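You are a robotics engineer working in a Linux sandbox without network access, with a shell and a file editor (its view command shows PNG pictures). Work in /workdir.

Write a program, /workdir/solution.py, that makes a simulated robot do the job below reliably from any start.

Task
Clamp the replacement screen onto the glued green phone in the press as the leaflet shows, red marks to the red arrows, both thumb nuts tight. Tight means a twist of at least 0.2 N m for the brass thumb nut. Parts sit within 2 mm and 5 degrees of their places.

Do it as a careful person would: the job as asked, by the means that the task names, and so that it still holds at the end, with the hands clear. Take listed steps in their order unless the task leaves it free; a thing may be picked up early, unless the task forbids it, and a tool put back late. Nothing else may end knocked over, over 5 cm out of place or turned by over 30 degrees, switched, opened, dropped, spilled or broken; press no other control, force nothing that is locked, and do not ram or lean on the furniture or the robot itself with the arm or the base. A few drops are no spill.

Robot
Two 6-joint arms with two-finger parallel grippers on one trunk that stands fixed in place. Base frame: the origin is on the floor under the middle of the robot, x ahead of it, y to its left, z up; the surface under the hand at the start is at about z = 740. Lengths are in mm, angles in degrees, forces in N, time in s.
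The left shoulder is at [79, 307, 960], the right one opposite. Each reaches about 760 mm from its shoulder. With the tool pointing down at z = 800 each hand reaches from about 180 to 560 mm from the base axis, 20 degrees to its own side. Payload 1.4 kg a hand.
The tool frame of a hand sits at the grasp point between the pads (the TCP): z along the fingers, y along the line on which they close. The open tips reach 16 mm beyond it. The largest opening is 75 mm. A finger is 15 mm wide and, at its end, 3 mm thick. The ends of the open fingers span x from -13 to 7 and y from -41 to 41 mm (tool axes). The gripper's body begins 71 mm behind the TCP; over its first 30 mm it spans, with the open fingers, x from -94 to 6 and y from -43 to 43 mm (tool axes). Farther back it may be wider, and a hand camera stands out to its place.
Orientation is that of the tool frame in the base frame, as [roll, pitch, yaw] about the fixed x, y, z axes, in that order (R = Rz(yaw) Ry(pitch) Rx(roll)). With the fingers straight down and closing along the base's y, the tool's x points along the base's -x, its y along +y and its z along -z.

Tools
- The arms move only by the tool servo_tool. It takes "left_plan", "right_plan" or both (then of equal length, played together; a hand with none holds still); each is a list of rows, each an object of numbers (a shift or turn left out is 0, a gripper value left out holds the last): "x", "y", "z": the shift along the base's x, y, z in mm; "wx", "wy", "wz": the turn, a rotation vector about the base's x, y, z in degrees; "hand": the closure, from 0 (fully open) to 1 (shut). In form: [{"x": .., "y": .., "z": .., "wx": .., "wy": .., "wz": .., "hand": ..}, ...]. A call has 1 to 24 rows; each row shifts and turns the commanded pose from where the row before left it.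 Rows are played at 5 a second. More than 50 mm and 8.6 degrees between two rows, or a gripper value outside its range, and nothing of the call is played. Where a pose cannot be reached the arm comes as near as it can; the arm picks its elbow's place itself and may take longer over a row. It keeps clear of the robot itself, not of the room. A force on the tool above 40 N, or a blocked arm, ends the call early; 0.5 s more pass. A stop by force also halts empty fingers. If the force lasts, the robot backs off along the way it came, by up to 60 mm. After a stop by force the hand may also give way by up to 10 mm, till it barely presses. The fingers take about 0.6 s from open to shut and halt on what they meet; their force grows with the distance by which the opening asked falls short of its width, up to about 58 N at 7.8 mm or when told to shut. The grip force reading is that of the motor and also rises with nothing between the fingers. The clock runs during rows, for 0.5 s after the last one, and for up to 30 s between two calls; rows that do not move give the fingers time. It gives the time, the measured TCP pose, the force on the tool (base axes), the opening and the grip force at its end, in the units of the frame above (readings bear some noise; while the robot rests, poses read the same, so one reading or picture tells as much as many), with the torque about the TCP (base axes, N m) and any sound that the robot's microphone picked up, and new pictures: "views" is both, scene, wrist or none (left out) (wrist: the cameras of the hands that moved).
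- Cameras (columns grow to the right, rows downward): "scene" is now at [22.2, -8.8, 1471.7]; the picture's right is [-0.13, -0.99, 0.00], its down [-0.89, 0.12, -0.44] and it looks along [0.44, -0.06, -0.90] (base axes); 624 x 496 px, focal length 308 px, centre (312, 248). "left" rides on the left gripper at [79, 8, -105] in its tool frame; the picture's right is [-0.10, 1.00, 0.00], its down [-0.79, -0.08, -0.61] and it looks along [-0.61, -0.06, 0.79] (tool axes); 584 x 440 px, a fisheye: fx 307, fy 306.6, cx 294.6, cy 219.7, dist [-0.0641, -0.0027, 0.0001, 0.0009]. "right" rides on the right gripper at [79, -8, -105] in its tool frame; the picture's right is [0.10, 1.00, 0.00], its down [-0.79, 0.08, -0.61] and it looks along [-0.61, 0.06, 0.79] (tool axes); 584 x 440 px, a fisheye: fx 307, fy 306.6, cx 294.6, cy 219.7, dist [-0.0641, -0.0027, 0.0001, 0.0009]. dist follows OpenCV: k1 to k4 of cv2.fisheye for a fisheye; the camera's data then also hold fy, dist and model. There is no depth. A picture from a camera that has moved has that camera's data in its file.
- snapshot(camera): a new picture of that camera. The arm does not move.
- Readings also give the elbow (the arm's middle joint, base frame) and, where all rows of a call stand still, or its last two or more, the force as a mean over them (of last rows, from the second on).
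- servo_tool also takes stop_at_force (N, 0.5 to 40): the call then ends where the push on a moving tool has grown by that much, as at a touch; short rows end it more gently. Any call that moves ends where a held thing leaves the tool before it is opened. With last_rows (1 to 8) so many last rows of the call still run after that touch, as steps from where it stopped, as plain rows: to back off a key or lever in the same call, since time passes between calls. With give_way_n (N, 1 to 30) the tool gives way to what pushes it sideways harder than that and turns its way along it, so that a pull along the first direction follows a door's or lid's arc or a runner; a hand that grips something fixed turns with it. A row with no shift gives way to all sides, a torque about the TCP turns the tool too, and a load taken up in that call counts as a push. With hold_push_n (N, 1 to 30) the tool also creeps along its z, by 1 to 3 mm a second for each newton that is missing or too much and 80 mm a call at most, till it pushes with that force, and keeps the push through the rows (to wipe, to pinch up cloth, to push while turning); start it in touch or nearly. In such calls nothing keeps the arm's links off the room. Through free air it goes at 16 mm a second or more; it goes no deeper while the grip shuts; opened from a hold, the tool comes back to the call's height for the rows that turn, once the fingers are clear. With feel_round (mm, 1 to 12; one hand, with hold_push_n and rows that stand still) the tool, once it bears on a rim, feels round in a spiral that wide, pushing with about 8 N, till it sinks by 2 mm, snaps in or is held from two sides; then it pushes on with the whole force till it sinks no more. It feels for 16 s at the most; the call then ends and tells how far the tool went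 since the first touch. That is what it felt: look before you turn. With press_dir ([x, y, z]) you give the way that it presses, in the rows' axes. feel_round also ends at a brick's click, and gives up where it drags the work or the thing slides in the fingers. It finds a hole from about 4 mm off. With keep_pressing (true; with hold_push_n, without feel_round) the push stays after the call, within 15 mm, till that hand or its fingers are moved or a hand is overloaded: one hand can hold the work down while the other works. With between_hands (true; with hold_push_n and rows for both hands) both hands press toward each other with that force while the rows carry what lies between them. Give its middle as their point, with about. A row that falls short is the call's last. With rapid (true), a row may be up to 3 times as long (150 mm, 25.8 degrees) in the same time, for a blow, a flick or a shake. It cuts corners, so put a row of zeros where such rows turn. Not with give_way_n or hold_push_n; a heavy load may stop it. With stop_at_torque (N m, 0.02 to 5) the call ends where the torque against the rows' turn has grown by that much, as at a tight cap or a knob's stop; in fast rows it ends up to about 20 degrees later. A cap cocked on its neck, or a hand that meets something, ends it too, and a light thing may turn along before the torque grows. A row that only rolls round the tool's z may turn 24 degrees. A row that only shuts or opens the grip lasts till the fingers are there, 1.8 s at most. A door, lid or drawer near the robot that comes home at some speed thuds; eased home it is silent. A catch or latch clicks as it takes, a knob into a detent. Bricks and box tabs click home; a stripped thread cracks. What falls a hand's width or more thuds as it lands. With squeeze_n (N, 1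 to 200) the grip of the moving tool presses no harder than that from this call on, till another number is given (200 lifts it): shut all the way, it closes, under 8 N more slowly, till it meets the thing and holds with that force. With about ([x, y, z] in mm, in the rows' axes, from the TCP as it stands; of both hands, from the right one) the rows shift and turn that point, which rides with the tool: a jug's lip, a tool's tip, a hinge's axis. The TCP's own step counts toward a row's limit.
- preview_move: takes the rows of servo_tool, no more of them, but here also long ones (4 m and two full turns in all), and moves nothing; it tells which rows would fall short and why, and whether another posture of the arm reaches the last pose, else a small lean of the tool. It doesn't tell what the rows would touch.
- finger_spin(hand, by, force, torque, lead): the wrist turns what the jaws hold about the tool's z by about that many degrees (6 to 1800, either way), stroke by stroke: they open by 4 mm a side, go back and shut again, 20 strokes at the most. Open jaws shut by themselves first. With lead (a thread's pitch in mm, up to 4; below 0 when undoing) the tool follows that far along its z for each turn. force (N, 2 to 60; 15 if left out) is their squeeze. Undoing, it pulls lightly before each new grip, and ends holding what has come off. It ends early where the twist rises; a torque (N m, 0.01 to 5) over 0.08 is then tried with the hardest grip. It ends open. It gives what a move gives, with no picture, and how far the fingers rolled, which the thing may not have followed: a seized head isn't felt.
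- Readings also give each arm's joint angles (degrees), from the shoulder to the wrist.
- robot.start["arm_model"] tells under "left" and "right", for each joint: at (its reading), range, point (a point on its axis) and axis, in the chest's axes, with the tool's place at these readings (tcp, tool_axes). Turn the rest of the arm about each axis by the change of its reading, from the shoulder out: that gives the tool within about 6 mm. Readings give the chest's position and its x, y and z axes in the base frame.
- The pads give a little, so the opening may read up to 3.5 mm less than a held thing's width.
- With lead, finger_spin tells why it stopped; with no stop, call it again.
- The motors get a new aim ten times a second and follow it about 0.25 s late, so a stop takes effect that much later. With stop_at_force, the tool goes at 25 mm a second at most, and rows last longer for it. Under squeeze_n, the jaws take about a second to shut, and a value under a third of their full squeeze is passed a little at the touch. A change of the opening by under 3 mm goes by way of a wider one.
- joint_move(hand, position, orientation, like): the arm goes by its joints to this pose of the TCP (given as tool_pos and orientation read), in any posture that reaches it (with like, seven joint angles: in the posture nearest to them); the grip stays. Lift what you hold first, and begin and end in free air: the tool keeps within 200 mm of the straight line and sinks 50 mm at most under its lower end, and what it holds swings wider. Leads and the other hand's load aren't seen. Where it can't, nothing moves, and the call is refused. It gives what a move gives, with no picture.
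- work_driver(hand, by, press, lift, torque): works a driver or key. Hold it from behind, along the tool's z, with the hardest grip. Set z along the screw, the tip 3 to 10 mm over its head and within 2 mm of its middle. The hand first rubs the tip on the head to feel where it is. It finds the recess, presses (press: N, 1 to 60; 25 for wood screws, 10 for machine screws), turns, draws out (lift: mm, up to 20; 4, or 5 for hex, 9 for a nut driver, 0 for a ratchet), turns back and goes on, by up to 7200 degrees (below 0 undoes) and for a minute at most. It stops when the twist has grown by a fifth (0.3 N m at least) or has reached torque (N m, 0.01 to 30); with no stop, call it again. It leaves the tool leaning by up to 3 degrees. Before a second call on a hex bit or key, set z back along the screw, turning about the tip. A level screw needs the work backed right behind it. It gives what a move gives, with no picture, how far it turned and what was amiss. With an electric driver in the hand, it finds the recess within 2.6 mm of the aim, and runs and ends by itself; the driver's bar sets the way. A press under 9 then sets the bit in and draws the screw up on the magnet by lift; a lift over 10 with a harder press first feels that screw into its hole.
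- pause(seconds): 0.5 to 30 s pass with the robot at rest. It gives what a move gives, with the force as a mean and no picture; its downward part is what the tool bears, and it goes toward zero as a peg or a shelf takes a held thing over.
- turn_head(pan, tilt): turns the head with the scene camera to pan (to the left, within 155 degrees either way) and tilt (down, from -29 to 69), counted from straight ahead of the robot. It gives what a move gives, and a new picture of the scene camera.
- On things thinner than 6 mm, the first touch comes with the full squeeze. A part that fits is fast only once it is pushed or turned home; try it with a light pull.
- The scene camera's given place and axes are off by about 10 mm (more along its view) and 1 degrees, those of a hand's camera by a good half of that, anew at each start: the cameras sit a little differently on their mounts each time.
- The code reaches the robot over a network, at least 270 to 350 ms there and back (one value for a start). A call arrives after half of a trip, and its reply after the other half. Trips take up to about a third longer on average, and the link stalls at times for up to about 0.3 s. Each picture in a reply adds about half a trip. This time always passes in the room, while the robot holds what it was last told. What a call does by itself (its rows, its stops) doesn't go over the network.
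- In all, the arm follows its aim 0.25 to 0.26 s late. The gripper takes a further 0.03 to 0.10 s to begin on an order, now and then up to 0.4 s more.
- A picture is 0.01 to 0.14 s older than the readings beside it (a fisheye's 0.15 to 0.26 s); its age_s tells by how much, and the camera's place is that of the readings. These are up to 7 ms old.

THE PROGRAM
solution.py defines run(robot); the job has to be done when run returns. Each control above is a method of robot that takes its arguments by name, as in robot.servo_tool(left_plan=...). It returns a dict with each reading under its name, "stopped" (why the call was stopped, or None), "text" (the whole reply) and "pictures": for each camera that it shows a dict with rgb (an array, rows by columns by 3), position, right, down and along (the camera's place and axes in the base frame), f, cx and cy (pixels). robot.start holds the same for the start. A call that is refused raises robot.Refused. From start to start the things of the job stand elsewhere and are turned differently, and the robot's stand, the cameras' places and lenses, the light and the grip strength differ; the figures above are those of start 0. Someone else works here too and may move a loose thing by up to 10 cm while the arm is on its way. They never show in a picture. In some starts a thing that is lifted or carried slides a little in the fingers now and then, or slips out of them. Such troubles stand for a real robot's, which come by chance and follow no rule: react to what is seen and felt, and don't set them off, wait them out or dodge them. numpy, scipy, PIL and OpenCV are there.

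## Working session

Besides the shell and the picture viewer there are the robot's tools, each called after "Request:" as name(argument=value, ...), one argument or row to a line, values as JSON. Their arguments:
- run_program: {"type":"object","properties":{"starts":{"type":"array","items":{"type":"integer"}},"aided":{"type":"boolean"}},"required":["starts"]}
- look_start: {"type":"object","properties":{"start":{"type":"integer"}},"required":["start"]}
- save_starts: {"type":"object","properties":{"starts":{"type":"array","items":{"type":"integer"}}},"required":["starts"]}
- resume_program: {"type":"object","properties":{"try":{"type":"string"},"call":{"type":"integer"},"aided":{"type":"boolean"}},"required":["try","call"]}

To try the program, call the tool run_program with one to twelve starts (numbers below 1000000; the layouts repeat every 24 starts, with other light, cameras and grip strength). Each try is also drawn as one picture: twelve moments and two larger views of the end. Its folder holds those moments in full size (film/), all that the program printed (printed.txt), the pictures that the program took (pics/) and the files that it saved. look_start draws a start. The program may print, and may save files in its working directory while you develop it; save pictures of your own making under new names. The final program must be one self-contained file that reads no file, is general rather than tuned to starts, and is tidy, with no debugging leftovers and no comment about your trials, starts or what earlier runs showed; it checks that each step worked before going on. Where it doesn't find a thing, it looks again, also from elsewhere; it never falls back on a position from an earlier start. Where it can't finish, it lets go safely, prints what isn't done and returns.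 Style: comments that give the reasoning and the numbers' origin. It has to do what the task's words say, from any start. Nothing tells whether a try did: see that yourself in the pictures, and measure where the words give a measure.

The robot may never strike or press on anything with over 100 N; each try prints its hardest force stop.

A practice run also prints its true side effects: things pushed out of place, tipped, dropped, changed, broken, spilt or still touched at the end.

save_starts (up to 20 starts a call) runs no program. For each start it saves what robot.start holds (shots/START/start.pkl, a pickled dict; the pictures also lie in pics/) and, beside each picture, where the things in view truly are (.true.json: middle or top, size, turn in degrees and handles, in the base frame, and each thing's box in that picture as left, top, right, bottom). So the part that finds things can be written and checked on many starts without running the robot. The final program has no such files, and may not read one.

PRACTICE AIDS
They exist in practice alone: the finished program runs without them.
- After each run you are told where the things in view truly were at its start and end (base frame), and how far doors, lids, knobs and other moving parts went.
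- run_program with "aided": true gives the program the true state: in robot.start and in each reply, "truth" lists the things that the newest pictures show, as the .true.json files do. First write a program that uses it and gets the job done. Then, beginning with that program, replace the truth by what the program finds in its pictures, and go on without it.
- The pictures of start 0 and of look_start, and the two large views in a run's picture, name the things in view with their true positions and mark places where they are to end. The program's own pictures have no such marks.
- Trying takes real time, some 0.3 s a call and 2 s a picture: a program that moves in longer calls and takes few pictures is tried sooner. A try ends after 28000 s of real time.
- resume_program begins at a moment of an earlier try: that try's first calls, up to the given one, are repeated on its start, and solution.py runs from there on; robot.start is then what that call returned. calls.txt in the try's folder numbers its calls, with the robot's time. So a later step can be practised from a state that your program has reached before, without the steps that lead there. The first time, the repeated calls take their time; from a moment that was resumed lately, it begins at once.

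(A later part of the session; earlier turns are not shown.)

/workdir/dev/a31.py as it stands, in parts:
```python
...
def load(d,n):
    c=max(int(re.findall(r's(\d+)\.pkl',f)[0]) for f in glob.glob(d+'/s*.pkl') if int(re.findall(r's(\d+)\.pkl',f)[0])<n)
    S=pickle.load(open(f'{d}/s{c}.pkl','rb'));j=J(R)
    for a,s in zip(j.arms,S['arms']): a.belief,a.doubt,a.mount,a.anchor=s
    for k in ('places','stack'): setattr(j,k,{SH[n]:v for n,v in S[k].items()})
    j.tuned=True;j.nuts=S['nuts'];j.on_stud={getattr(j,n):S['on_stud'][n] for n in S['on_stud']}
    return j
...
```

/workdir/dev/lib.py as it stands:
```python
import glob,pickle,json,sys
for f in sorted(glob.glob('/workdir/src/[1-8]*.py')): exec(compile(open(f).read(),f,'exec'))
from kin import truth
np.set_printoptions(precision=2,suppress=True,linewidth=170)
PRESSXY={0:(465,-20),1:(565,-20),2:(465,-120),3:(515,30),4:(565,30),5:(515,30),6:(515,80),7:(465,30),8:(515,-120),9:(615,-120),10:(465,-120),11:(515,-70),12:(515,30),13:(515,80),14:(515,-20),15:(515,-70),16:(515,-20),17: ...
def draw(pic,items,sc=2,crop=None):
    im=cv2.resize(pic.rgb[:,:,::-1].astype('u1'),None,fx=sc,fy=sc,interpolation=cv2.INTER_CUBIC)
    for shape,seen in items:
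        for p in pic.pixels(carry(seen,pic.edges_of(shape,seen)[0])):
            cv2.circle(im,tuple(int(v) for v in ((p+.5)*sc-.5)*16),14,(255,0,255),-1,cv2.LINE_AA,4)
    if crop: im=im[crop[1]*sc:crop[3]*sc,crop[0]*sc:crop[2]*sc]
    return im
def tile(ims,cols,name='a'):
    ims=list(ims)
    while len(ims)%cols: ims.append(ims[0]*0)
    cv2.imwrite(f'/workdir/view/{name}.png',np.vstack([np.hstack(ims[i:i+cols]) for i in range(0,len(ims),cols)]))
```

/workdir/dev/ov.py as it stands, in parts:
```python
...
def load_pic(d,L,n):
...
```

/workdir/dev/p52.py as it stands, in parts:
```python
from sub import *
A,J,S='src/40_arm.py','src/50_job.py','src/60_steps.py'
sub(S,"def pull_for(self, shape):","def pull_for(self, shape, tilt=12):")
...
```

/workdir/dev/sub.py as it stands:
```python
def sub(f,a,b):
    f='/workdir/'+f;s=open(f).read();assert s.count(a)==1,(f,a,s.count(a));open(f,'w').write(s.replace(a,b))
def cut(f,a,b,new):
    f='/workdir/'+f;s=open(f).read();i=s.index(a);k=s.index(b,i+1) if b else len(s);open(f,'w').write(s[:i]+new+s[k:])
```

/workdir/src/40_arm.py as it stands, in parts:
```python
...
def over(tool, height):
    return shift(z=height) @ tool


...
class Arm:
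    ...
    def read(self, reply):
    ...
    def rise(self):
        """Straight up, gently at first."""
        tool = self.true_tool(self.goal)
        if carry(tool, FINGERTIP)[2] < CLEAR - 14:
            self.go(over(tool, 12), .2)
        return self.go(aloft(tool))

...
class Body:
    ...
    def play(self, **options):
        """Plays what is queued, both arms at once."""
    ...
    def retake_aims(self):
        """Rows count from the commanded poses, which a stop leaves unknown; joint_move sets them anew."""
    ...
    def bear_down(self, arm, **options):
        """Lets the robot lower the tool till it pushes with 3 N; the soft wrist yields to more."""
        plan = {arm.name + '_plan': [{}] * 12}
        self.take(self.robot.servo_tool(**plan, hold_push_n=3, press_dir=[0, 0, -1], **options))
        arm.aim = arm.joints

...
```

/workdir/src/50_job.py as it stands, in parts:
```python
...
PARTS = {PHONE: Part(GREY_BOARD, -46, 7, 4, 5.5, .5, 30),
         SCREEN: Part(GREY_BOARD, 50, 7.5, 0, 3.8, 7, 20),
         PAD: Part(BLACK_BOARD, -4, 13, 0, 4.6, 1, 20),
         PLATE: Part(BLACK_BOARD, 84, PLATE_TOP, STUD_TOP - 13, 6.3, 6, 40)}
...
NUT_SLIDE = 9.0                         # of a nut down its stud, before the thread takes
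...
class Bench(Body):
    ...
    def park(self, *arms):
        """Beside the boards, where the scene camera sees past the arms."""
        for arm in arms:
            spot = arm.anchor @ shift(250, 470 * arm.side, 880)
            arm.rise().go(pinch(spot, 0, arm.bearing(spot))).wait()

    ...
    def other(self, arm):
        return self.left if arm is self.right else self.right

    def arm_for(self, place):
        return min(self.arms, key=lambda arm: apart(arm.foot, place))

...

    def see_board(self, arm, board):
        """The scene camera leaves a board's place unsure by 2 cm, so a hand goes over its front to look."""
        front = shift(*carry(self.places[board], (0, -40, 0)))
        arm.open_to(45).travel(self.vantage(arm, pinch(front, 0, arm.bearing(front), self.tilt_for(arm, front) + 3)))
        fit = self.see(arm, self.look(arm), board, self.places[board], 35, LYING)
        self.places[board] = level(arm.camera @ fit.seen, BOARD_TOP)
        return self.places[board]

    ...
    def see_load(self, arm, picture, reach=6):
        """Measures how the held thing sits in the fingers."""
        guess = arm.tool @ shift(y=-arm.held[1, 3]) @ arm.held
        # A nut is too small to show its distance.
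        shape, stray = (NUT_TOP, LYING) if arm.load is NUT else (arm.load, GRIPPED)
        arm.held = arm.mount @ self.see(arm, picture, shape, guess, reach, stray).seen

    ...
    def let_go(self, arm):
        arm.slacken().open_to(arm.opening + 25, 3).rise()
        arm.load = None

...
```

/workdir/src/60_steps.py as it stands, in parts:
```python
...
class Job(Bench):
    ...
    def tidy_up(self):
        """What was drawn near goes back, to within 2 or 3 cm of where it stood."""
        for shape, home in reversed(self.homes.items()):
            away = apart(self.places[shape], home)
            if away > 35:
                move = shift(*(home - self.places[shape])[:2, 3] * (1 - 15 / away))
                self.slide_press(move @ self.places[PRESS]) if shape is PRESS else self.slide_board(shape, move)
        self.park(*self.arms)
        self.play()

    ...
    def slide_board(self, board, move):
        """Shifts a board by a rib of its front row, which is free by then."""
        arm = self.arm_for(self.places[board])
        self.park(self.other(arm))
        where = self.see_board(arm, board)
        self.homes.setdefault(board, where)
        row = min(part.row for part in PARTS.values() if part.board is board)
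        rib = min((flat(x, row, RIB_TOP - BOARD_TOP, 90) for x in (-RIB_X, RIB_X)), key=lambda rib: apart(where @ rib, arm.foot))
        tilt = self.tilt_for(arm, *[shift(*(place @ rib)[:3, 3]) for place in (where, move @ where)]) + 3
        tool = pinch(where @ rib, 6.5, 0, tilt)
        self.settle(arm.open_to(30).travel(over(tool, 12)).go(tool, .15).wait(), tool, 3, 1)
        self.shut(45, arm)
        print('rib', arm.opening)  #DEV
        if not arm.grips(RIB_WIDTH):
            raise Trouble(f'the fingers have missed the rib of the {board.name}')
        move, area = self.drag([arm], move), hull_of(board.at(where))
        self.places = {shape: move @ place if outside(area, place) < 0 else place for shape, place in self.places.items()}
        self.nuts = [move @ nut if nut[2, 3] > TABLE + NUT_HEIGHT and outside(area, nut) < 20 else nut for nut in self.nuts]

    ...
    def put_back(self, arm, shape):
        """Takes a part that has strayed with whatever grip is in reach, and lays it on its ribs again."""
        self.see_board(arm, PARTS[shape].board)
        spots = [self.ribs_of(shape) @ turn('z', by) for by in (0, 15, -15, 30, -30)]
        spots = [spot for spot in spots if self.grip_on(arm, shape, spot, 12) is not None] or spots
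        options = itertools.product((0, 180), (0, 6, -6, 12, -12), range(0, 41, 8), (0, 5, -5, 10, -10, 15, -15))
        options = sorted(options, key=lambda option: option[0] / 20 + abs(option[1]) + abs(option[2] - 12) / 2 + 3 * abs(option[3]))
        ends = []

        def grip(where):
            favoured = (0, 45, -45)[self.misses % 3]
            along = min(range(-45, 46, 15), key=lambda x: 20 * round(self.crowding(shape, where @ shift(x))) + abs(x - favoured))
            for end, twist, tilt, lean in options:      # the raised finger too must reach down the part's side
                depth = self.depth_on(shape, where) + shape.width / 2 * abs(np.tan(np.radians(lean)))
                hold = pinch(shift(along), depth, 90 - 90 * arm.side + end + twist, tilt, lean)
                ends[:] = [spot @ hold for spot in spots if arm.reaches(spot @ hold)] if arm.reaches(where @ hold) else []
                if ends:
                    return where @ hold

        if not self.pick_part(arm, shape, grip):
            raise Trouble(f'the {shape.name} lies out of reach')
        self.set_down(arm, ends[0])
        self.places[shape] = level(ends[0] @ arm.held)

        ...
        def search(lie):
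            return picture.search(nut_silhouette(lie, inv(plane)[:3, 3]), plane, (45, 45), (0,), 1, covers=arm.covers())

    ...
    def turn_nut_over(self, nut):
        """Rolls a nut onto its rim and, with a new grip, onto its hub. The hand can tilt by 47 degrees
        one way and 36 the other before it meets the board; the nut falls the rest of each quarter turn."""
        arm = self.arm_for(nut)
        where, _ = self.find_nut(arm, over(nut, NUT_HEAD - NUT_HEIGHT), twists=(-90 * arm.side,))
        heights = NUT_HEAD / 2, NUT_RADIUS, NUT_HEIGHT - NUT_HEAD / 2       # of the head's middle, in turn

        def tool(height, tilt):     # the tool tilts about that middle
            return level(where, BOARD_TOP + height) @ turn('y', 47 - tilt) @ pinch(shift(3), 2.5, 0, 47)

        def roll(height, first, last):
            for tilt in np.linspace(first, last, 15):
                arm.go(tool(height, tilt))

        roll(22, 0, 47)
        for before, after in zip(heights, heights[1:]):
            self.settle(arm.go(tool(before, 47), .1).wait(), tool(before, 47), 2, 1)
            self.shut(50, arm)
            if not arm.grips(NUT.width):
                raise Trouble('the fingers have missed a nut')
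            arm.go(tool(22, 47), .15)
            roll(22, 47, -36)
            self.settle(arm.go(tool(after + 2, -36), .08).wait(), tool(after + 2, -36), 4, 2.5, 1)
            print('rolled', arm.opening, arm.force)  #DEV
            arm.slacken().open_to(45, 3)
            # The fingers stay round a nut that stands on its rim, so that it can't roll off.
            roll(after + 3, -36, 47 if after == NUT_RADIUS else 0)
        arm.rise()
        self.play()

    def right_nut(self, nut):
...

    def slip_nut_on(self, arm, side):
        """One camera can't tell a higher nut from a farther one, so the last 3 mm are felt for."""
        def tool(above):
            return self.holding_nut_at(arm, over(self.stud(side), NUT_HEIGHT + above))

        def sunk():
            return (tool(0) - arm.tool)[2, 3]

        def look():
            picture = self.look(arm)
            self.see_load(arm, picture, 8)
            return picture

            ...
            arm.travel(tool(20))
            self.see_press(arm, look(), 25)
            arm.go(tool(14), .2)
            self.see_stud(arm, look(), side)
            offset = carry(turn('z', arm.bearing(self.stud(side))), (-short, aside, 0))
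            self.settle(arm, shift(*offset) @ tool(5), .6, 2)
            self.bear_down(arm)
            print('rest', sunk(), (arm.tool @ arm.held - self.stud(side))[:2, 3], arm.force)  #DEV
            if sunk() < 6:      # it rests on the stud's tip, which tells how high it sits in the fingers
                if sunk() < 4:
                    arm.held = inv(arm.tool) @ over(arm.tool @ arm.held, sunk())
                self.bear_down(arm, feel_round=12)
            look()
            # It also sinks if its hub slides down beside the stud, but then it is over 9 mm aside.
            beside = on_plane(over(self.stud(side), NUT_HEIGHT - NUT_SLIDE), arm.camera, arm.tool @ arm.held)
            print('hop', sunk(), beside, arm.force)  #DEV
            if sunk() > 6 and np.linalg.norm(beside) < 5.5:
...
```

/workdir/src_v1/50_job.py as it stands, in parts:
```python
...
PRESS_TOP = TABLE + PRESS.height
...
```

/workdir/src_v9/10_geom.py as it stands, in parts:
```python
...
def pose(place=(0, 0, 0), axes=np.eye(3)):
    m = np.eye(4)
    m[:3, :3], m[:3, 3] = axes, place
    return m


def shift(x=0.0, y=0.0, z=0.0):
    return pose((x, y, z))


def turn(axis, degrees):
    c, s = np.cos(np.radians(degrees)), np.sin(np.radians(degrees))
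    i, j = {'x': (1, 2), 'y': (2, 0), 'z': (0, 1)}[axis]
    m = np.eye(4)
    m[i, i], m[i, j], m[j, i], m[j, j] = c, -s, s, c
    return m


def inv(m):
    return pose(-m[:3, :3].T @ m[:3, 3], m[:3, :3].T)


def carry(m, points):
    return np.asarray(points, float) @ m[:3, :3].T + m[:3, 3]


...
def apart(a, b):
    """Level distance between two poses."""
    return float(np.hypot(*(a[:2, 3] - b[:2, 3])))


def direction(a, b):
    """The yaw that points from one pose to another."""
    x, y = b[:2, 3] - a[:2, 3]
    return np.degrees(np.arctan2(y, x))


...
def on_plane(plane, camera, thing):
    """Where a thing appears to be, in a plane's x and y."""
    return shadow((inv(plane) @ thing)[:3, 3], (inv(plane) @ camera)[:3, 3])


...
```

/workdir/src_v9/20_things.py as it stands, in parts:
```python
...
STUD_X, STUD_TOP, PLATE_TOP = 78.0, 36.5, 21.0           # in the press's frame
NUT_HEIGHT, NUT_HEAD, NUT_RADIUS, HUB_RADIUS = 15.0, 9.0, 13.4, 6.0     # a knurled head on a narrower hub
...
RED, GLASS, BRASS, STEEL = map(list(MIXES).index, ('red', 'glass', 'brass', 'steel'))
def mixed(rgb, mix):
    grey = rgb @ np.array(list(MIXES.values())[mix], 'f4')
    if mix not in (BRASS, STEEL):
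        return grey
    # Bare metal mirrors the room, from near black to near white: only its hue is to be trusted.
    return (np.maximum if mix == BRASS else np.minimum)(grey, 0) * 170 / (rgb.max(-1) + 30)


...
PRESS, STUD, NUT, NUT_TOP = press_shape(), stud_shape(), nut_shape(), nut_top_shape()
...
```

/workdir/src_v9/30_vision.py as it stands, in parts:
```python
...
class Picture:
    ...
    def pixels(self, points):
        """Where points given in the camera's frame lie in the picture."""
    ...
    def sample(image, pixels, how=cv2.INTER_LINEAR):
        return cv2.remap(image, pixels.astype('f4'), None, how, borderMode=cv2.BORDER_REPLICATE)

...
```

```bash
cd /workdir && cat dev/tb.sh; dev/tb.sh 056_start85 "TROUBLE.*screen" 8 1 1 | cut -c1-200; echo; dev/tb.sh 056_start94 "TROUBLE" 8 1 1 | cut -c1-200; echo; T=1 dev/tb.sh 056_start88 "TROUBLE" 14 1 1 | cut -c1-200; echo; T=1 dev/tb.sh 056_start90 "TROUBLE" 22 1 1 | cut -c1-200
```

```text
#!/bin/bash
# tb.sh RUN pattern before [nth] [after]: log lines before the nth match
f=$(ls -d /workdir/runs/$1)/log.txt
n=$(grep -n -- "$2" $f | sed -n "${4:-1}p" | cut -d: -f1)
a=$((n-$3)); [ $a -lt 1 ] && a=1
sed -n "${a},$((n+${5:-0}))p" $f | grep -v "^Looking" | sed 's/ off \[.*//; s/score [0-9.]* //; s/ at \[[^]]*\]//; s/  */ /g; s/array//g; s/\[ /[/g' | { if [ -n "$T" ]; then cat; else grep -v TRUTH; fi; } | cut -c1-${W:-200}
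== lay ['screen'] call 91 t 215.2
== pick_part ['left', 'screen', <function Job.lay.<locals>.grip at 0x7fd5f07b02c0>] call 94 t 219.9
 see#96 l screen share 0.91 hits 151 vs guess [-9.69 -0.22 -0.92 -0.02 0.27 2.65]
 see#98 l screen share 0.44 hits 70 vs guess [-0.1 -3.18 -0.09 -3.76 0.57 -3.61]
TROUBLE call 98 the screen is not where it was expected | work lay pick_part see_part see

 see#179 r plate share 0.94 hits 117 vs guess [-0.03 0.01 -0.07 -0.12 0.09 -0.08]
 see#179 r press share 1.00 hits 50 vs guess [2.51 0.47 -0.38 0.59 -0.47 -0.3 ]
 see#181 r plate share 0.98 hits 121 vs guess [-0.03 -0. -0.02 0.3 0.02 0.02]
 see#181 r press share 1.00 hits 62 vs guess [-0.37 0.89 0.26 0.41 -0.17 0.01]
misfit [0.26 -0.76 24.37 0.11 0.38 0.03] [0.84 -2.53 -2.01 0.24 0.18 0.05] [1.4 0.8 0.2] [-0.22 0.43 -0.38 -0.1 0.41 -0.41]
 see#183 r plate share 0.47 hits 57 vs guess [2.1 -0.13 0.78 -3.56 -2.46 -1.56]
TROUBLE call 183 the plate is not where it was expected | work lay place_part misfit check_load see_load see

misfit [-0.9 0.73 4.02 -0.23 0.07 0.19] [-0.86 0.41 -1.69 -0.3 0.11 0.28] [2.2 2. 0.4] [-0.08 0.88 -0.94 0.65 -0.22 -0.33]
 see#158 r pad share 0.99 hits 87 vs guess [0.05 0.04 0.06 0.08 -0.05 -0.05]
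 see#158 r press share 0.99 hits 101 vs guess [1.13 0.45 0.28 0.08 -0.09 -0.15]
misfit [-1.48 1.47 7.16 -0.09 0.15 -0.19] [-0.33 -0.03 0.58 -0.37 -0.28 -0.28] [-1.1 -0.1 -1.6] [-0.02 -1.1 -0.32 0.06 0.31 0.32]
 see#160 r pad share 0.99 hits 87 vs guess [-0.1 0.02 -0.13 0.05 0.08 -0.06]
 see#160 r press share 0.98 hits 122 vs guess [-0.26 -1.25 -0.66 -0.15 -0.06 0.09]
lowered [-0.31 -0.02 1.48 -0.47 -0.24 -0.35] 1.9315525820459758 [-2.9 -3. -0.2]
 TRUTH place_part phone 458,3,758 -88 t0; screen 458,3,760 -88 t0; pad 458,3,765 -89 t1; plate 567,-285,757 -94 t0; nut 609,-111,747 39 t0; nut 370,-231,753 -138 t0; base 458,3,765 -88 t0; black 483,-
== inspect ['right', 'pad'] call 160 t 299.0
 see#162 r press share 0.99 hits 187 vs guess [-0.35 -0.12 0.24 -0.1 -0.01 0.09]
 see#162 r pad share 1.00 hits 96 vs guess [-1.42 0.94 0.41 0.05 -0.17 -0.3 ]
RESULT pad [-1.42 0.94 0.41 0.05 -0.17 -0.3 ]
 TRUTH inspect phone 458,3,758 -88 t0; screen 458,3,760 -88 t0; pad 459,4,765 -89 t0; plate 567,-285,757 -94 t0; nut 609,-111,747 39 t0; nut 370,-231,753 -138 t0; base 458,3,765 -88 t0; black 483,-279
 TRUTH lay phone 458,3,758 -88 t0; screen 458,3,760 -88 t0; pad 459,4,765 -89 t0; plate 567,-285,757 -94 t0; nut 609,-111,747 39 t0; nut 370,-231,753 -138 t0; base 458,3,765 -88 t0; black 483,-279,747
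TROUBLE call 162 the pad has not settled in its place | work lay

 settle in 2 calls, to call 315 [-0.05 0.33 -0.68 -0.86 0.27 0.12]
rest 0.5819568529288972 [-0.66 -0.66] [0.8 0.6 3.5]
 !call 317 servo_tool None ['the right tool went since the first touch: [4.2, -3.5, -0.1]']
 see#318 r nut's top share 0.81 hits 17 vs guess [-1.15 0.1 -0.02 -0.01 0.07 0. ]
hop 0.198730769905751 [15.01 4.4 ] [4.9 6.5 4. ]
 see#323 r nut's top share 0.81 hits 17 vs guess [0.07 -0.32 -0.03 0.02 0.08 0. ]
 see#323 r press share 0.73 hits 106 vs guess [1.01 -1.08 0.15 -0.6 0.28 -0.13]
 see#323 r press share 0.73 hits 113 vs guess [-0.1 -0.07 0.15 -0.46 0.15 -0.08]
 see#325 r nut's top share 0.81 hits 17 vs guess [-0.01 -0.16 -0.03 -0. 0.08 0. ]
 see#325 r stud share 0.94 hits 17 vs guess [-0.34 0.1 0. 0. 0. -0. ]
 nudge [-0.01 0.07 4.58 -0.05 0.06 -0.16] [43.26 61.41 46.29 51.34 1.01 -1.1 ] [0.24 -1.12 0.35 -0.61 0.42 0.21] -0.09
 nudge [-1.13 0.29 -0.54 -0.06 0.11 -0.06] [43.28 61.96 47.53 49.75 0.9 -1.1 ] [0.22 1.11 -0.89 0.4 0.53 0.21] -0.08
 nudge [-0.54 0.66 0.37 -0.04 0.06 -0.08] [43.31 61.68 47.69 49.64 1. -1.1 ] [0.2 -0.68 -1.05 0.51 0.62 0.21] 0.22
 settle in 2 calls, to call 327 [-0.32 0.4 0.74 -0.17 0.24 -0.05]
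rest -0.06510930006561466 [-0.28 0.5 ] [2. 2.1 3.5]
 !call 329 servo_tool stopped in row 12 (right hand): it sank and bears again, or is held from two sides; the commanded pose is now the measured one ['the right tool went since the first touch: [4.0, 
 see#330 r nut's top share 0.71 hits 15 vs guess [-0.05 -0.33 -0.02 -0.02 0.05 0. ]
hop 9.516060605729535 [3.49 3.05] [0.4 -0.5 0.4]
 see#334 r press share 0.66 hits 93 vs guess [1.64 0.22 1.22 -1.37 0.78 0.08]
 see#334 r press share 0.65 hits 89 vs guess [-0.69 0.05 0.35 -0.65 0.55 -0.14]
 see#334 r nut's top share 0.23 hits 7 vs guess [-2.88 5.55 -0. 0.01 -0. -0. ]
 TRUTH put_nut_on phone 460,-8,758 -89 t0; screen 461,-8,760 -89 t0; pad 461,-8,764 -89 t0; plate 460,-8,771 -90 t0; nut 461,-87,789 76 t0; nut 490,120,747 105 t180; base 460,-9,765 -89 t0; grey 517,2
TROUBLE call 334 the nut's top is not where it was expected | work put_nut_on see_nut see
```

```bash
cd /workdir && cat dev/ov.py | head -40; python dev/ov.py 056_start94 1 2 - 1 181 183 && cp view/a.png view/b94.png; python dev/ov.py 056_start85 1 2 - 1 96 98 && cp view/a.png view/b85.png;  python dev/ov.py 056_start90 1 3 - 1 325 330 334 && cp view/a.png view/b90.png
```

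```text
# usage: ov.py run scale cols crop|- overlay(0/1) n n n
import sys,os
sys.path.insert(0,'/workdir/dev')
from lib import *
def load_run(run):
    d=glob.glob(f'/workdir/runs/{run}')[0];L=pickle.load(open(d+'/log.pkl','rb'))
    return d,L
def load_pic(d,L,n):
    if os.path.exists(f'{d}/p{n}.pkl'): return Picture(pickle.load(open(f'{d}/p{n}.pkl','rb')))
    if os.path.exists(f'{d}/order.pkl'):
        order=pickle.load(open(f'{d}/order.pkl','rb'));files=[f for f in sorted(glob.glob(d+'/pics/*.png'),key=lambda f:int(os.path.basename(f).split('_')[0])) if '/000_' not in f]
        f=files[order.index(n)-len(order)]
    else:
        ns=sorted({e['n'] for e in L});files=[f for f in sorted(glob.glob(d+'/pics/*.png')) if '/000_' not in f and 'scene' not in f][2:]
        f=files[ns.index(n)]
    j=json.load(open(f[:-3]+'json'));j['rgb']=cv2.imread(f)[:,:,::-1]
    return Picture(j)
SH={v.name:v for v in list(globals().values()) if isinstance(v,Shape)}
if __name__=='__main__':
    d,L=load_run(sys.argv[1]);sc=int(sys.argv[2]);crop=None if sys.argv[4]=='-' else list(map(int,sys.argv[4].split(',')))
    ims=[]
    for n in map(int,sys.argv[6:]):
        p=load_pic(d,L,n)
        im=np.ascontiguousarray(draw(p,[(SH[e['shape']],e['seen']) for e in L if e['n']==n and sys.argv[5]=='1' and e['shape'] in SH],sc,crop));cv2.putText(im,str(n),(3,16),0,.6,(0,255,0),2);ims.append(im)
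    H=max(i.shape[0] for i in ims);W=max(i.shape[1] for i in ims)
    tile([cv2.copyMakeBorder(i,0,H-i.shape[0],0,W-i.shape[1],0) for i in ims],int(sys.argv[3]))
```

View /workdir/view/b94.png

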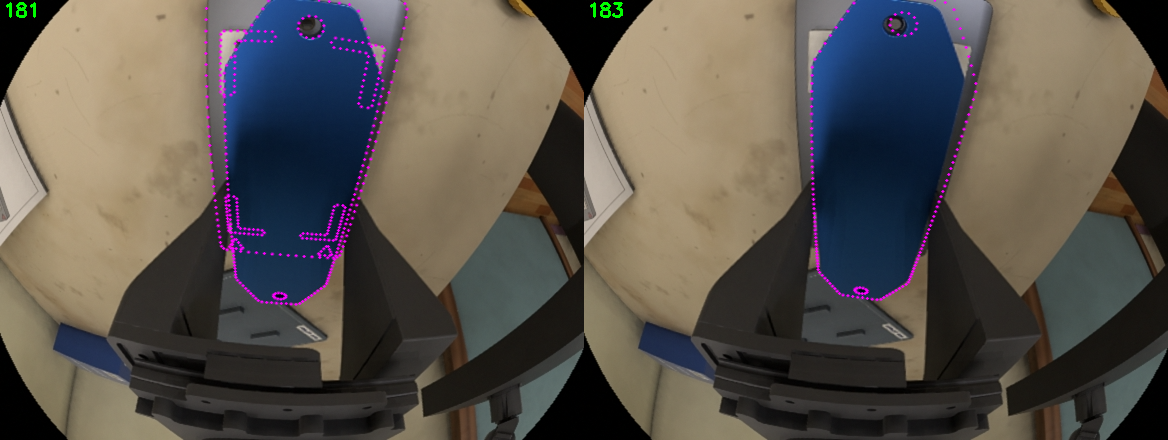

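View /workdir/view/b85.png

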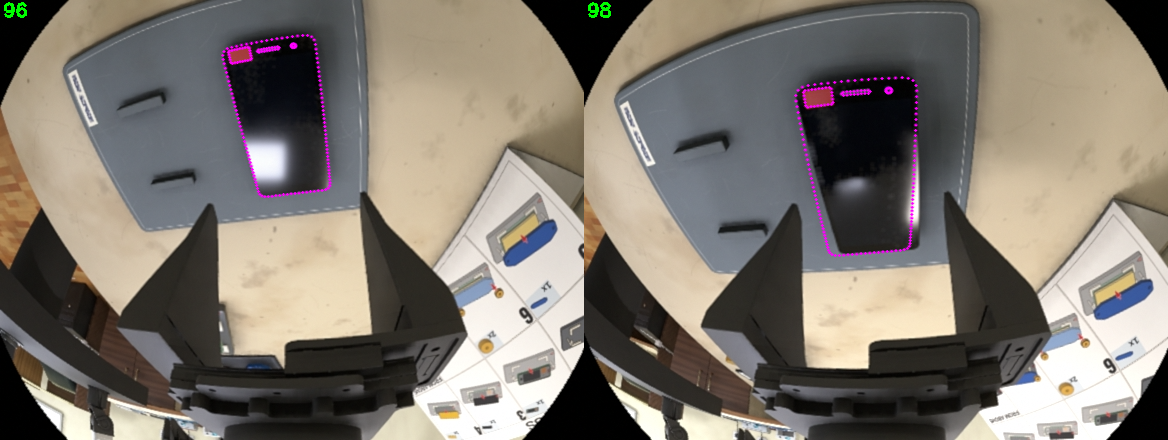

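View /workdir/view/b90.png

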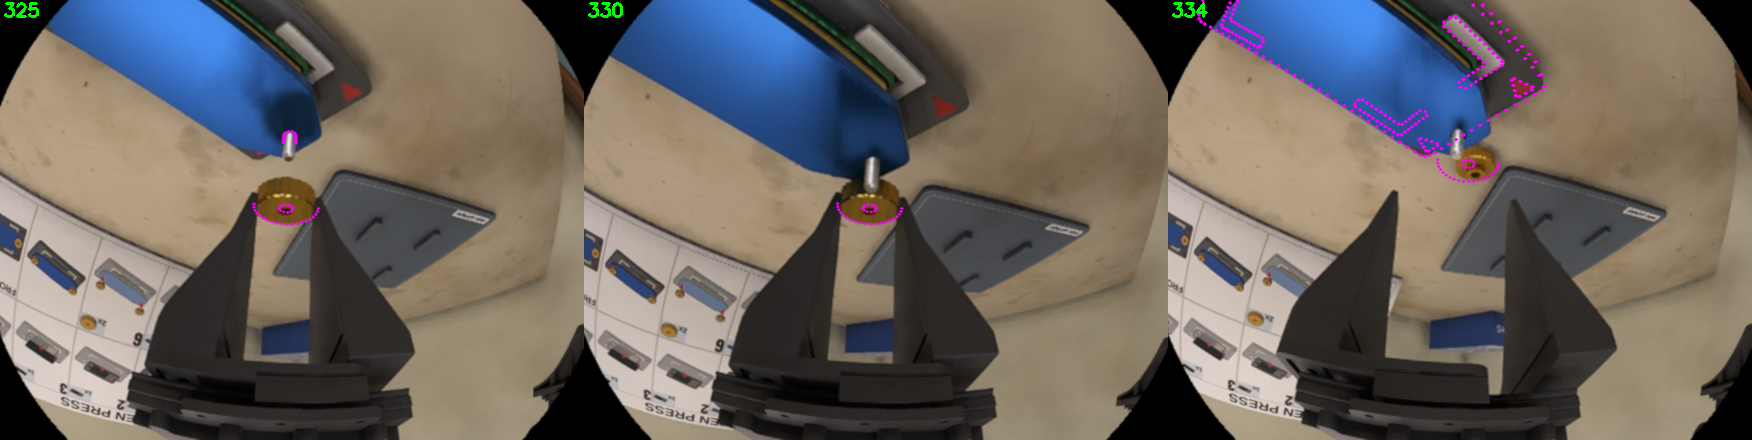

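```bash
cd /workdir && T=1 W=260 dev/tb.sh 056_start90 "TROUBLE" 130 1 1 | grep -v "nudge\|press share" | cut -c1-260; python dev/ov.py 056_start90 3 4 220,110,360,250 1 283 285 291 296 298 303 312 318 325 330
```

```text
shut nut 25.8 [-0.35 -0.26 -8.39] 
 TRUTH pick_nut phone 460,-8,758 -89 t0; screen 460,-8,760 -89 t0; pad 461,-8,764 -89 t0; plate 460,-8,771 -90 t0; nut 399,-349,754 40 t0; nut 422,-395,753 147 t0; black 494,-321,747 -114 t0; base 460,-8,765 -89 t0; grey 517,276,746 -58 t0
 see#221 r nut's top share 0.55 hits 12 vs guess [-1.03 -0.12 -0. -0.01 -0.01 0. ]
 see#223 r nut's top share 0.67 hits 14 vs guess [0.21 0.34 -0.01 -0.02 0.01 0. ]
 see#223 r stud share 0.72 hits 13 vs guess [-0.43 3.72 0. -0. 0. 0. ]
 settle in 6 calls, to call 229 [0.93 0.36 1.17 -0.45 -0.34 -0.07]
rest -0.927609393577427 [4.4 2.56] [1.9 0.7 3.3]
 !call 231 servo_tool stopped in row 12 (right hand): it sank and bears again, or is held from two sides; the commanded pose is now the measured one ['the right tool went since the first touch: [13.3, -1.1, -14.8]', 'stopped in row 12 (right hand): it sank and
 see#232 r nut's top share 0.90 hits 19 vs guess [0.93 0.51 -0. -0.03 0.01 0. ]
hop 14.695326640747794 [13.8 -1.84] [0.3 0.2 0. ]
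 see#237 r nut's top share 0.59 hits 13 vs guess [-0.32 -0.01 0. -0.01 -0.01 0. ]
 see#239 r nut's top share 0.55 hits 12 vs guess [0.1 -0.06 -0. -0.01 -0. 0. ]
 see#239 r stud share 0.72 hits 13 vs guess [-0.3 -1.71 0. 0. 0. 0. ]
 settle in 2 calls, to call 241 [0.29 -0.05 0.77 -0.76 0.34 -0.08]
rest 0.5656022409043544 [2.46 1.94] [1.5 0.2 4.6]
 !call 243 servo_tool None ['the right tool went since the first touch: [-1.0, -2.7, 0.1]']
 see#244 r nut's top share 0.62 hits 13 vs guess [-0.56 0.17 0. -0.02 -0.02 -0. ]
hop 0.014483629395726894 [7.72 0.85] [4.3 4.3 4.8]
 see#249 r nut's top share 0.55 hits 12 vs guess [0. -0.15 -0. -0. -0. 0. ]
 see#251 r nut's top share 0.59 hits 13 vs guess [0.08 -0.16 -0.01 -0. 0.01 0. ]
 see#251 r stud share 0.78 hits 14 vs guess [-0.1 1.63 0. 0. -0. 0. ]
 settle in 1 calls, to call 252 [-0.16 0.57 0.37 -0.5 0.72 0.02]
rest -0.2769543361956721 [0.78 1. ] [2. 0.8 4.3]
 !call 254 servo_tool None ['the right tool went since the first touch: [0.3, -1.9, 0.1]']
 see#255 r nut's top share 0.59 hits 13 vs guess [0.26 -0.2 -0.01 0. 0. 0. ]
hop 0.009369675026277946 [8.64 0.24] [3.8 2.7 5. ]
 see#260 r nut's top share 0.55 hits 12 vs guess [-0.07 -0.17 -0. -0. -0. 0. ]
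 see#262 r nut's top share 0.64 hits 14 vs guess [0.07 -0.11 -0.01 -0.01 0.01 0. ]
 see#262 r stud share 0.72 hits 13 vs guess [-0.16 -0.61 0. 0. -0. 0. ]
 settle in 5 calls, to call 267 [-0.1 -0.17 -0.16 -1.05 0.01 0. ]
rest -0.3453636761313419 [-1.73 -0.79] [4.2 2.2 2.6]
 !call 269 servo_tool stopped in row 12 (right hand): it sank and bears again, or is held from two sides; the commanded pose is now the measured one ['the right tool went since the first touch: [2.5, -0.3, -9.0]', 'stopped in row 12 (right hand): it sank and b
 see#270 r nut's top share 0.71 hits 15 vs guess [0.27 -0.73 -0. 0.01 -0. -0. ]
hop 8.81439035936262 [1.78 -2.71] [-0.3 -0.4 0.3]
 see#274 r nut's top share 0.83 hits 25 vs guess [-1.36 -0.21 -0.01 -0. 0. 0. ]
 TRUTH put_nut_on phone 460,-8,758 -89 t0; screen 460,-8,760 -89 t0; pad 461,-8,764 -89 t0; plate 460,-8,771 -89 t0; nut 461,-87,789 76 t0; nut 422,-395,753 147 t0; base 460,-9,765 -89 t0; black 494,-321,747 -114 t0; grey 517,276,746 -58 t0
== put_nut_on ['left'] call 274 t 526.2
== pick_nut ['right', [435.0, -393.0, 761.0], 21] call 274 t 526.2
 see#276 r nut share 0.94 hits 33 vs guess [-12.05 5.53 1.3 0.02 -0.05 -0. ]
 see#278 r nut share 0.92 hits 33 vs guess [-1.68 2.34 0.67 0.03 -0.07 -0. ]
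 settle in 1 calls, to call 279 [-1.05 -1.03 0.65 -0.02 0.21 -0.1 ]
shut nut 25.8 [1.22 -1.53 -5.16] 
 TRUTH pick_nut phone 460,-8,758 -89 t0; screen 460,-8,760 -89 t0; pad 461,-8,764 -89 t0; plate 460,-8,771 -89 t0; nut 461,-87,789 76 t0; nut 422,-396,754 150 t0; black 494,-321,747 -114 t0; grey 517,276,746 -58 t0; base 460,-9,765 -89 t0
 see#283 r nut's top share 0.82 hits 18 vs guess [-2.03 0.08 -0. -0.01 -0. 0. ]
 see#285 r nut's top share 0.82 hits 18 vs guess [0.07 0.22 0. -0.02 -0.01 -0. ]
 see#285 r stud share 1.00 hits 18 vs guess [0.3 0.07 0. 0. 0. -0. ]
 settle in 2 calls, to call 287 [-0.11 0.59 -1.22 -0.64 0.3 0.22]
rest 1.6425469683683787 [1.7 2.06] [0. -0.6 4. ]
 !call 289 servo_tool None ['the right tool went since the first touch: [3.4, 3.0, -0.1]']
 see#290 r nut's top share 0.81 hits 17 vs guess [-2.99 0.13 -0.02 0.01 0.05 0. ]
hop 0.4665764141939235 [15.47 11.25] [1.8 5.2 5. ]
 see#295 r nut's top share 0.90 hits 19 vs guess [-0.12 -0.37 -0.01 0.03 0.03 0. ]
 see#297 r nut's top share 0.86 hits 18 vs guess [-0.01 -0.38 -0.01 0.02 0.03 0. ]
 see#297 r stud share 0.89 hits 16 vs guess [0.3 -0.76 0. 0. 0. -0. ]
 settle in 6 calls, to call 303 [0.2 0.52 -1.02 -0.87 -0.04 0.05]
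rest 0.5554161386913847 [0.56 0.78] [1.4 0.8 4.2]
 !call 305 servo_tool stopped in row 12 (right hand): it sank and bears again, or is held from two sides; the commanded pose is now the measured one ['the right tool went since the first touch: [11.7, -6.4, -9.5]', 'stopped in row 12 (right hand): it sank and 
 see#306 r nut's top share 0.81 hits 17 vs guess [-1.2 -0.33 -0.02 -0.02 0.05 0. ]
hop 8.639066342154479 [11.87 -6.87] [0.6 0.5 -0.4]
 see#311 r nut's top share 0.81 hits 17 vs guess [0.1 -0.38 -0.01 0.02 0.05 0. ]
 see#313 r nut's top share 0.76 hits 16 vs guess [0.08 -0.38 -0.02 0.02 0.05 0. ]
 see#313 r stud share 1.00 hits 18 vs guess [-0.15 1.01 0. 0. -0. 0. ]
 settle in 2 calls, to call 315 [-0.05 0.33 -0.68 -0.86 0.27 0.12]
rest 0.5819568529288972 [-0.66 -0.66] [0.8 0.6 3.5]
 !call 317 servo_tool None ['the right tool went since the first touch: [4.2, -3.5, -0.1]']
 see#318 r nut's top share 0.81 hits 17 vs guess [-1.15 0.1 -0.02 -0.01 0.07 0. ]
hop 0.198730769905751 [15.01 4.4 ] [4.9 6.5 4. ]
 see#323 r nut's top share 0.81 hits 17 vs guess [0.07 -0.32 -0.03 0.02 0.08 0. ]
 see#325 r nut's top share 0.81 hits 17 vs guess [-0.01 -0.16 -0.03 -0. 0.08 0. ]
 see#325 r stud share 0.94 hits 17 vs guess [-0.34 0.1 0. 0. 0. -0. ]
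 settle in 2 calls, to call 327 [-0.32 0.4 0.74 -0.17 0.24 -0.05]
rest -0.06510930006561466 [-0.28 0.5 ] [2. 2.1 3.5]
 !call 329 servo_tool stopped in row 12 (right hand): it sank and bears again, or is held from two sides; the commanded pose is now the measured one ['the right tool went since the first touch: [4.0, 3.7, -9.7]', 'stopped in row 12 (right hand): it sank and be
 see#330 r nut's top share 0.71 hits 15 vs guess [-0.05 -0.33 -0.02 -0.02 0.05 0. ]
hop 9.516060605729535 [3.49 3.05] [0.4 -0.5 0.4]
 see#334 r nut's top share 0.23 hits 7 vs guess [-2.88 5.55 -0. 0.01 -0. -0. ]
 TRUTH put_nut_on phone 460,-8,758 -89 t0; screen 461,-8,760 -89 t0; pad 461,-8,764 -89 t0; plate 460,-8,771 -90 t0; nut 461,-87,789 76 t0; nut 490,120,747 105 t180; base 460,-9,765 -89 t0; grey 517,276,746 -58 t0; black 494,-321,747 -114 t0
TROUBLE call 334 the nut's top is not where it was expected | work put_nut_on see_nut seeTraceback (most recent call last):
  File "/workdir/dev/ov.py", line 23, in <module>
    p=load_pic(d,L,n)
  File "/workdir/dev/ov.py", line 12, in load_pic
    f=files[order.index(n)-len(order)]
            ~~~~~~~~~~~^^^
ValueError: 291 is not in list
```

```bash
cd /workdir && python dev/ov.py 056_start90 3 5 220,100,350,240 1 223 232 244 262 270 285 290 306 325 330
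```

```text
(no output)
```

View /workdir/view/a.png

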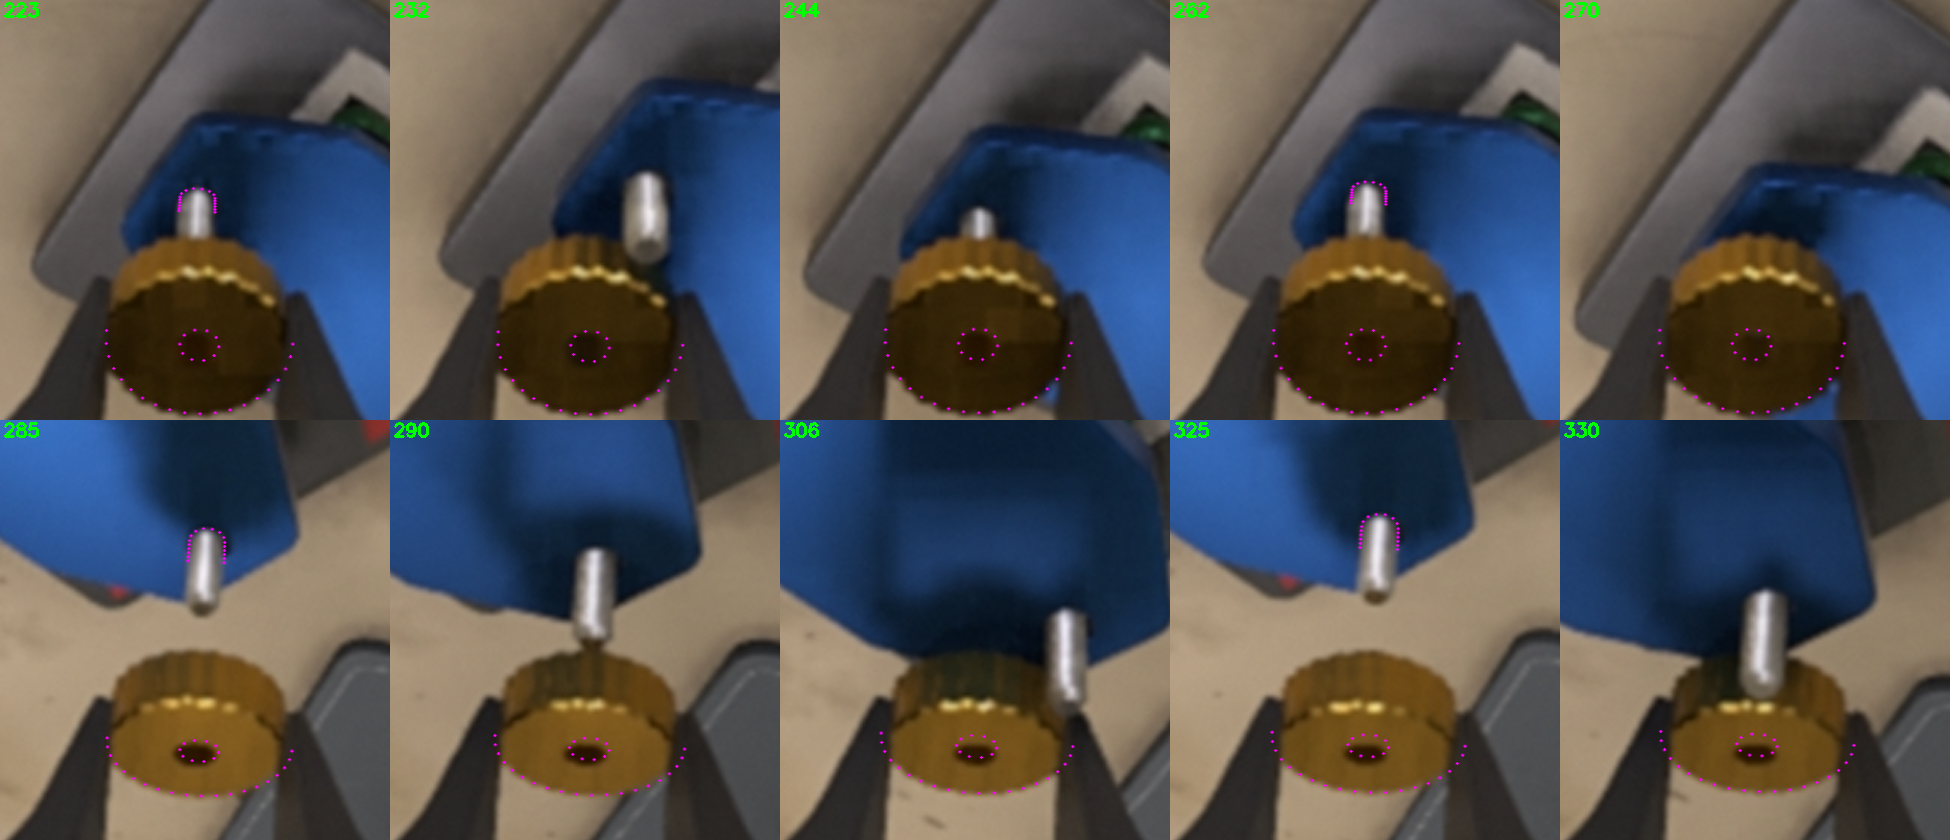

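```bash
cd /workdir && cat > dev/a62.py <<'E'
import sys,re
sys.path.insert(0,'/workdir/dev')
from ov import *
rows=[]
for d in sorted(glob.glob('/workdir/runs/0[45]*')):
    if not os.path.exists(d+'/log.pkl') or not os.path.exists(d+'/order.pkl'): continue
    L=pickle.load(open(d+'/log.pkl','rb'));lines=open(d+'/log.txt').read().split('\n')
    for i,l in enumerate(lines):
        if l.startswith('hop'):
            m=re.search(r'see#(\d+)',lines[i-1])
            if not m: continue
            n=int(m[1]);e=[e for e in L if e['n']==n][0];st=[e for e in L if e['n']<n and e['shape']=='stud']
            if not st: continue
            g=st[-1]['guess']@turn('x',-90)@shift(y=4)
            sunk=float(l.split()[1]);b=np.linalg.norm(np.array(re.search(r'\[([^\]]*)\]',l)[1].split(),float))
            if sunk<6: continue
            try: p=load_pic(d,L,n)
            except Exception as x: continue
            pts=np.array([[(x,0,z) for z in np.arange(9,14.1,1)] for x in np.arange(-4,4.1,1)])
            v=mixed(p.sample(p.rgb,p.pixels(carry(inv(e['camera'])@g,pts))),BRASS).mean(1)
            nxt=[x for x in lines[i+1:i+12] if 'TRUTH' in x or x.startswith('rest')]
            rows.append((v.min(),os.path.basename(d),n,round(sunk,1),round(b,1),v.round(),re.findall(r'nut \S+',nxt[0]) if nxt else ''))
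rows.sort(key=lambda r:r[0]);print(len(rows))
for r in rows[:22]: print(*r)
print('far')
for r in rows[22:]:
    if r[4]>4.5: print(*r)
E
python dev/a62.py
```

```text
141
0.0 041_start2 231 14.2 16.1 [ 0.  0.  0. 15. 21. 22. 26. 30. 23.] []
0.0 056_start90 232 14.7 13.9 [ 0.  0.  0.  1. 15. 16. 19. 24. 28.] []
1.2965189 047_start51 230 14.6 9.0 [42. 34. 19. 12.  1.  2. 11. 17. 16.] []
1.417235 056_start90 306 8.6 13.7 [31. 29. 25. 14.  1.  2. 11. 26. 44.] []
2.123469 056_start90 330 9.5 4.6 [55. 36. 17. 10.  2.  5. 18. 24. 24.] ['nut 461,-87,789', 'nut 490,120,747']
2.2401807 049_start65 351 14.6 14.9 [ 6.  2.  6. 15. 15. 15. 18. 19. 12.] 
15.865746 049_start68 254 12.5 4.0 [73. 70. 59. 30. 23. 16. 17. 24. 30.] ['nut 470,-71,789', 'nut 490,152,747']
23.485025 049_start59 250 6.2 12.0 [58. 58. 55. 45. 41. 46. 48. 31. 23.] 
30.07297 046_start52 411 6.2 12.5 [30. 34. 39. 47. 51. 55. 59. 49. 45.] ['nut 469,-65,789', 'nut 457,69,792']
36.255474 046_start20 196 6.7 12.6 [56. 53. 56. 57. 46. 36. 40. 43. 40.] []
39.592785 047_start61 327 6.1 11.0 [65. 65. 61. 58. 60. 54. 44. 40. 42.] ['nut 449,83,799', 'nut 443,-70,789']
44.09351 056_start92 243 6.1 11.8 [54. 52. 50. 50. 50. 46. 44. 46. 45.] 
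55.830395 056_start84 443 8.9 0.2 [83. 65. 61. 77. 74. 65. 65. 60. 56.] ['nut 467,78,789', 'nut 466,-78,789']
57.827877 054_start76 700 8.3 1.3 [83. 74. 66. 70. 75. 67. 61. 62. 58.] ['nut 462,-61,789', 'nut 461,95,789']
58.46439 047_start60 352 8.9 1.6 [87. 76. 67. 70. 79. 66. 69. 64. 58.] ['nut 466,80,789', 'nut 462,-76,789']
59.02067 041_start13 747 7.4 6.9 [78. 79. 77. 69. 69. 70. 66. 59. 61.] ['nut 452,87,803', 'nut 438,-75,789']
59.916992 041_start41 393 9.0 1.9 [85. 72. 69. 81. 75. 60. 62. 70. 64.] ['nut 398,5,789', 'nut 403,-151,789']
60.141037 041_start3 350 10.2 2.6 [80. 81. 72. 67. 71. 75. 69. 65. 60.] ['nut 462,-79,789', 'nut 469,77,789']
62.4174 049_start66 360 8.5 2.0 [75. 63. 62. 77. 73. 71. 69. 67. 66.] ['nut 456,-89,789', 'nut 459,67,789']
62.423157 056_start89 253 7.4 5.1 [84. 85. 81. 73. 71. 76. 73. 64. 62.] ['nut 402,2,789', 'nut 404,-154,789']
62.48746 056_start85 281 8.4 0.5 [84. 75. 63. 64. 73. 68. 64. 67. 62.] ['nut 449,84,789', 'nut 439,-72,789']
62.598003 041_start16 629 8.7 0.8 [84. 76. 76. 83. 75. 75. 77. 71. 63.] ['nut 457,86,789', 'nut 464,-70,789']
far
64.94224 047_start51 241 8.7 4.8 [70. 78. 75. 72. 78. 70. 65. 71. 68.] ['nut 458,-65,789', 'nut 453,91,789']
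```

```bash
cd /workdir && cat > dev/p53.py <<'E'
from sub import *
A,J,S='src/40_arm.py','src/50_job.py','src/60_steps.py'
sub(S,'''    def slip_nut_on(self, arm, side):''','''    def brass_hides_stud(self, arm, picture, side):
        """Whether all of a stud's upper end is behind a nut. In that mix brass gives over 55, steel nearly 0."""
        stud = self.stud(side) @ turn('z', direction(arm.camera, self.stud(side)))
        spots = carry(inv(arm.camera) @ stud, [[(0, y, -z) for z in range(2, 8)] for y in range(-4, 5)])
        return mixed(picture.sample(picture.rgb, picture.pixels(spots)), BRASS).mean(1).min() > 30

    def slip_nut_on(self, arm, side):''')
sub(S,'''        def look():
            picture = self.look(arm)
            self.see_load(arm, picture, 8)''','''        def rests_at(depth):        # what the nut rests on tells how high it sits in the fingers
            nut, top = arm.tool @ arm.held, PRESS_TOP + STUD_TOP + NUT_HEIGHT - depth
            arm.held = inv(arm.tool) @ pose((*on_plane(shift(z=top), arm.camera, nut), top), nut[:3, :3])

        def look():
            picture = self.look(arm)
            self.see_load(arm, picture, 8)''')
cut(S,"            if sunk() < 6:      # it rests","            arm.rise()\n            self.play()\n            self.retake_aims()",'''            if sunk() < 4:      # on the stud's tip
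                rests_at(0)
            if sunk() < 6:
                self.bear_down(arm, feel_round=12)
            hidden = self.brass_hides_stud(arm, look(), side)
            # It also sinks if its hub slides down beside the stud, but then it is over 9 mm aside.
            beside = on_plane(over(self.stud(side), NUT_HEIGHT - NUT_SLIDE), arm.camera, arm.tool @ arm.held)
            print('hop', sunk(), beside, arm.force, hidden)  #DEV
            if sunk() > 6 and hidden and np.linalg.norm(beside) < 5.5:
                self.let_go(arm)
            elif sunk() > (12 if hidden else 8):        # on the plate
                rests_at(STUD_TOP - PLATE_TOP)
''')
sub(J,'''    def see_board(self, arm, board):
        """The scene camera leaves a board's place unsure by 2 cm, so a hand goes over its front to look."""
        front = shift(*carry(self.places[board], (0, -40, 0)))
''','''    def see_board(self, board):
        """The scene camera leaves a board's place unsure by 2 cm, so a hand goes over its front to look."""
        arm, front = self.arm_for(self.places[board]), shift(*carry(self.places[board], (0, -40, 0)))
        self.park(self.other(arm))
''')
sub(S,'''        self.park(self.other(arm))
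        where = self.see_board(arm, board)
''','''        where = self.see_board(board)
''')
sub(S,"self.see_board(arm, PARTS[shape].board)","self.see_board(PARTS[shape].board)")
sub(S,'''            away = apart(self.places[shape], home)
            if away > 35:
''','''            away = apart(self.places[PRESS] if shape is PRESS else self.see_board(shape), home)
            if away > 28:
''')
E
cd dev && python p53.py; cd ..; dev/build.sh; python dev/fake.py 2>&1 | tail -3; grep -n "TRUTH free_hands\|TRUTH tidy_up" runs/05[46]_start*/log.txt | awk -F: '{print $1, $3}' | python -c "
import sys,re,collections,numpy as np
D=collections.defaultdict(list)
for l in sys.stdin: D[l.split()[0]].append(l)
P='465,-20 565,-20 465,-120 515,30 565,30 515,30 515,80 465,30 515,-120 615,-120 465,-120 515,-70 515,30 515,80 515,-20 515,-70 515,-20 515,-120 515,-20 515,30 515,30 515,-70 515,-70 565,30'.split()
for k,v in D.items():
    s=int(re.search(r'start(\d+)',k)[1]);o=[]
    for n in ('grey ','black'):
        a,b=[re.search(n+r' (-?\d+),(-?\d+)',x) for x in (v[0],v[-1])]
        if a and b:o.append(round(np.hypot(int(a[1])-int(b[1]),int(a[2])-int(b[2]))))
    b=re.search(r'phone (-?\d+),(-?\d+)',v[-1]);p=eval(P[s%24]);print(s,o,round(np.hypot(p[0]-int(b[1]),p[1]-int(b[2]))),end=' | ')
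"
```

```text
    return mixed(picture.sample(picture.rgb, picture.pixels(spots)), BRASS).mean(1).min() > 30
                 ^^^^^^^^^^^^^^
AttributeError: 'NoneType' object has no attribute 'sample'
71 [0, 28] 7 | 72 [0, 0] 14 | 73 [0, 17] 18 | 74 [0, 0] 23 | 75 [36, 20] 22 | 76 [0, 4] 17 | 77 [0, 23] 18 | 78 [0, 15] 18 | 79 [0, 0] 18 | 80 [0, 0] 18 | 81 [25, 16] 9 | 82 [0, 0] 80 | 83 [0, 0] 18 | 84 [1, 0] 21 | 85 [0, 1] 29 | 86 [0, 18] 15 | 87 [0, 16] 21 | 88 [41, 0] 17 | 89 [0, 0] 15 | 90 [0, 36] 16 | 91 [0, 0] 17 | 92 [0, 0] 17 | 93 [0, 0] 17 | 94 [17, 0] 28 | 
```

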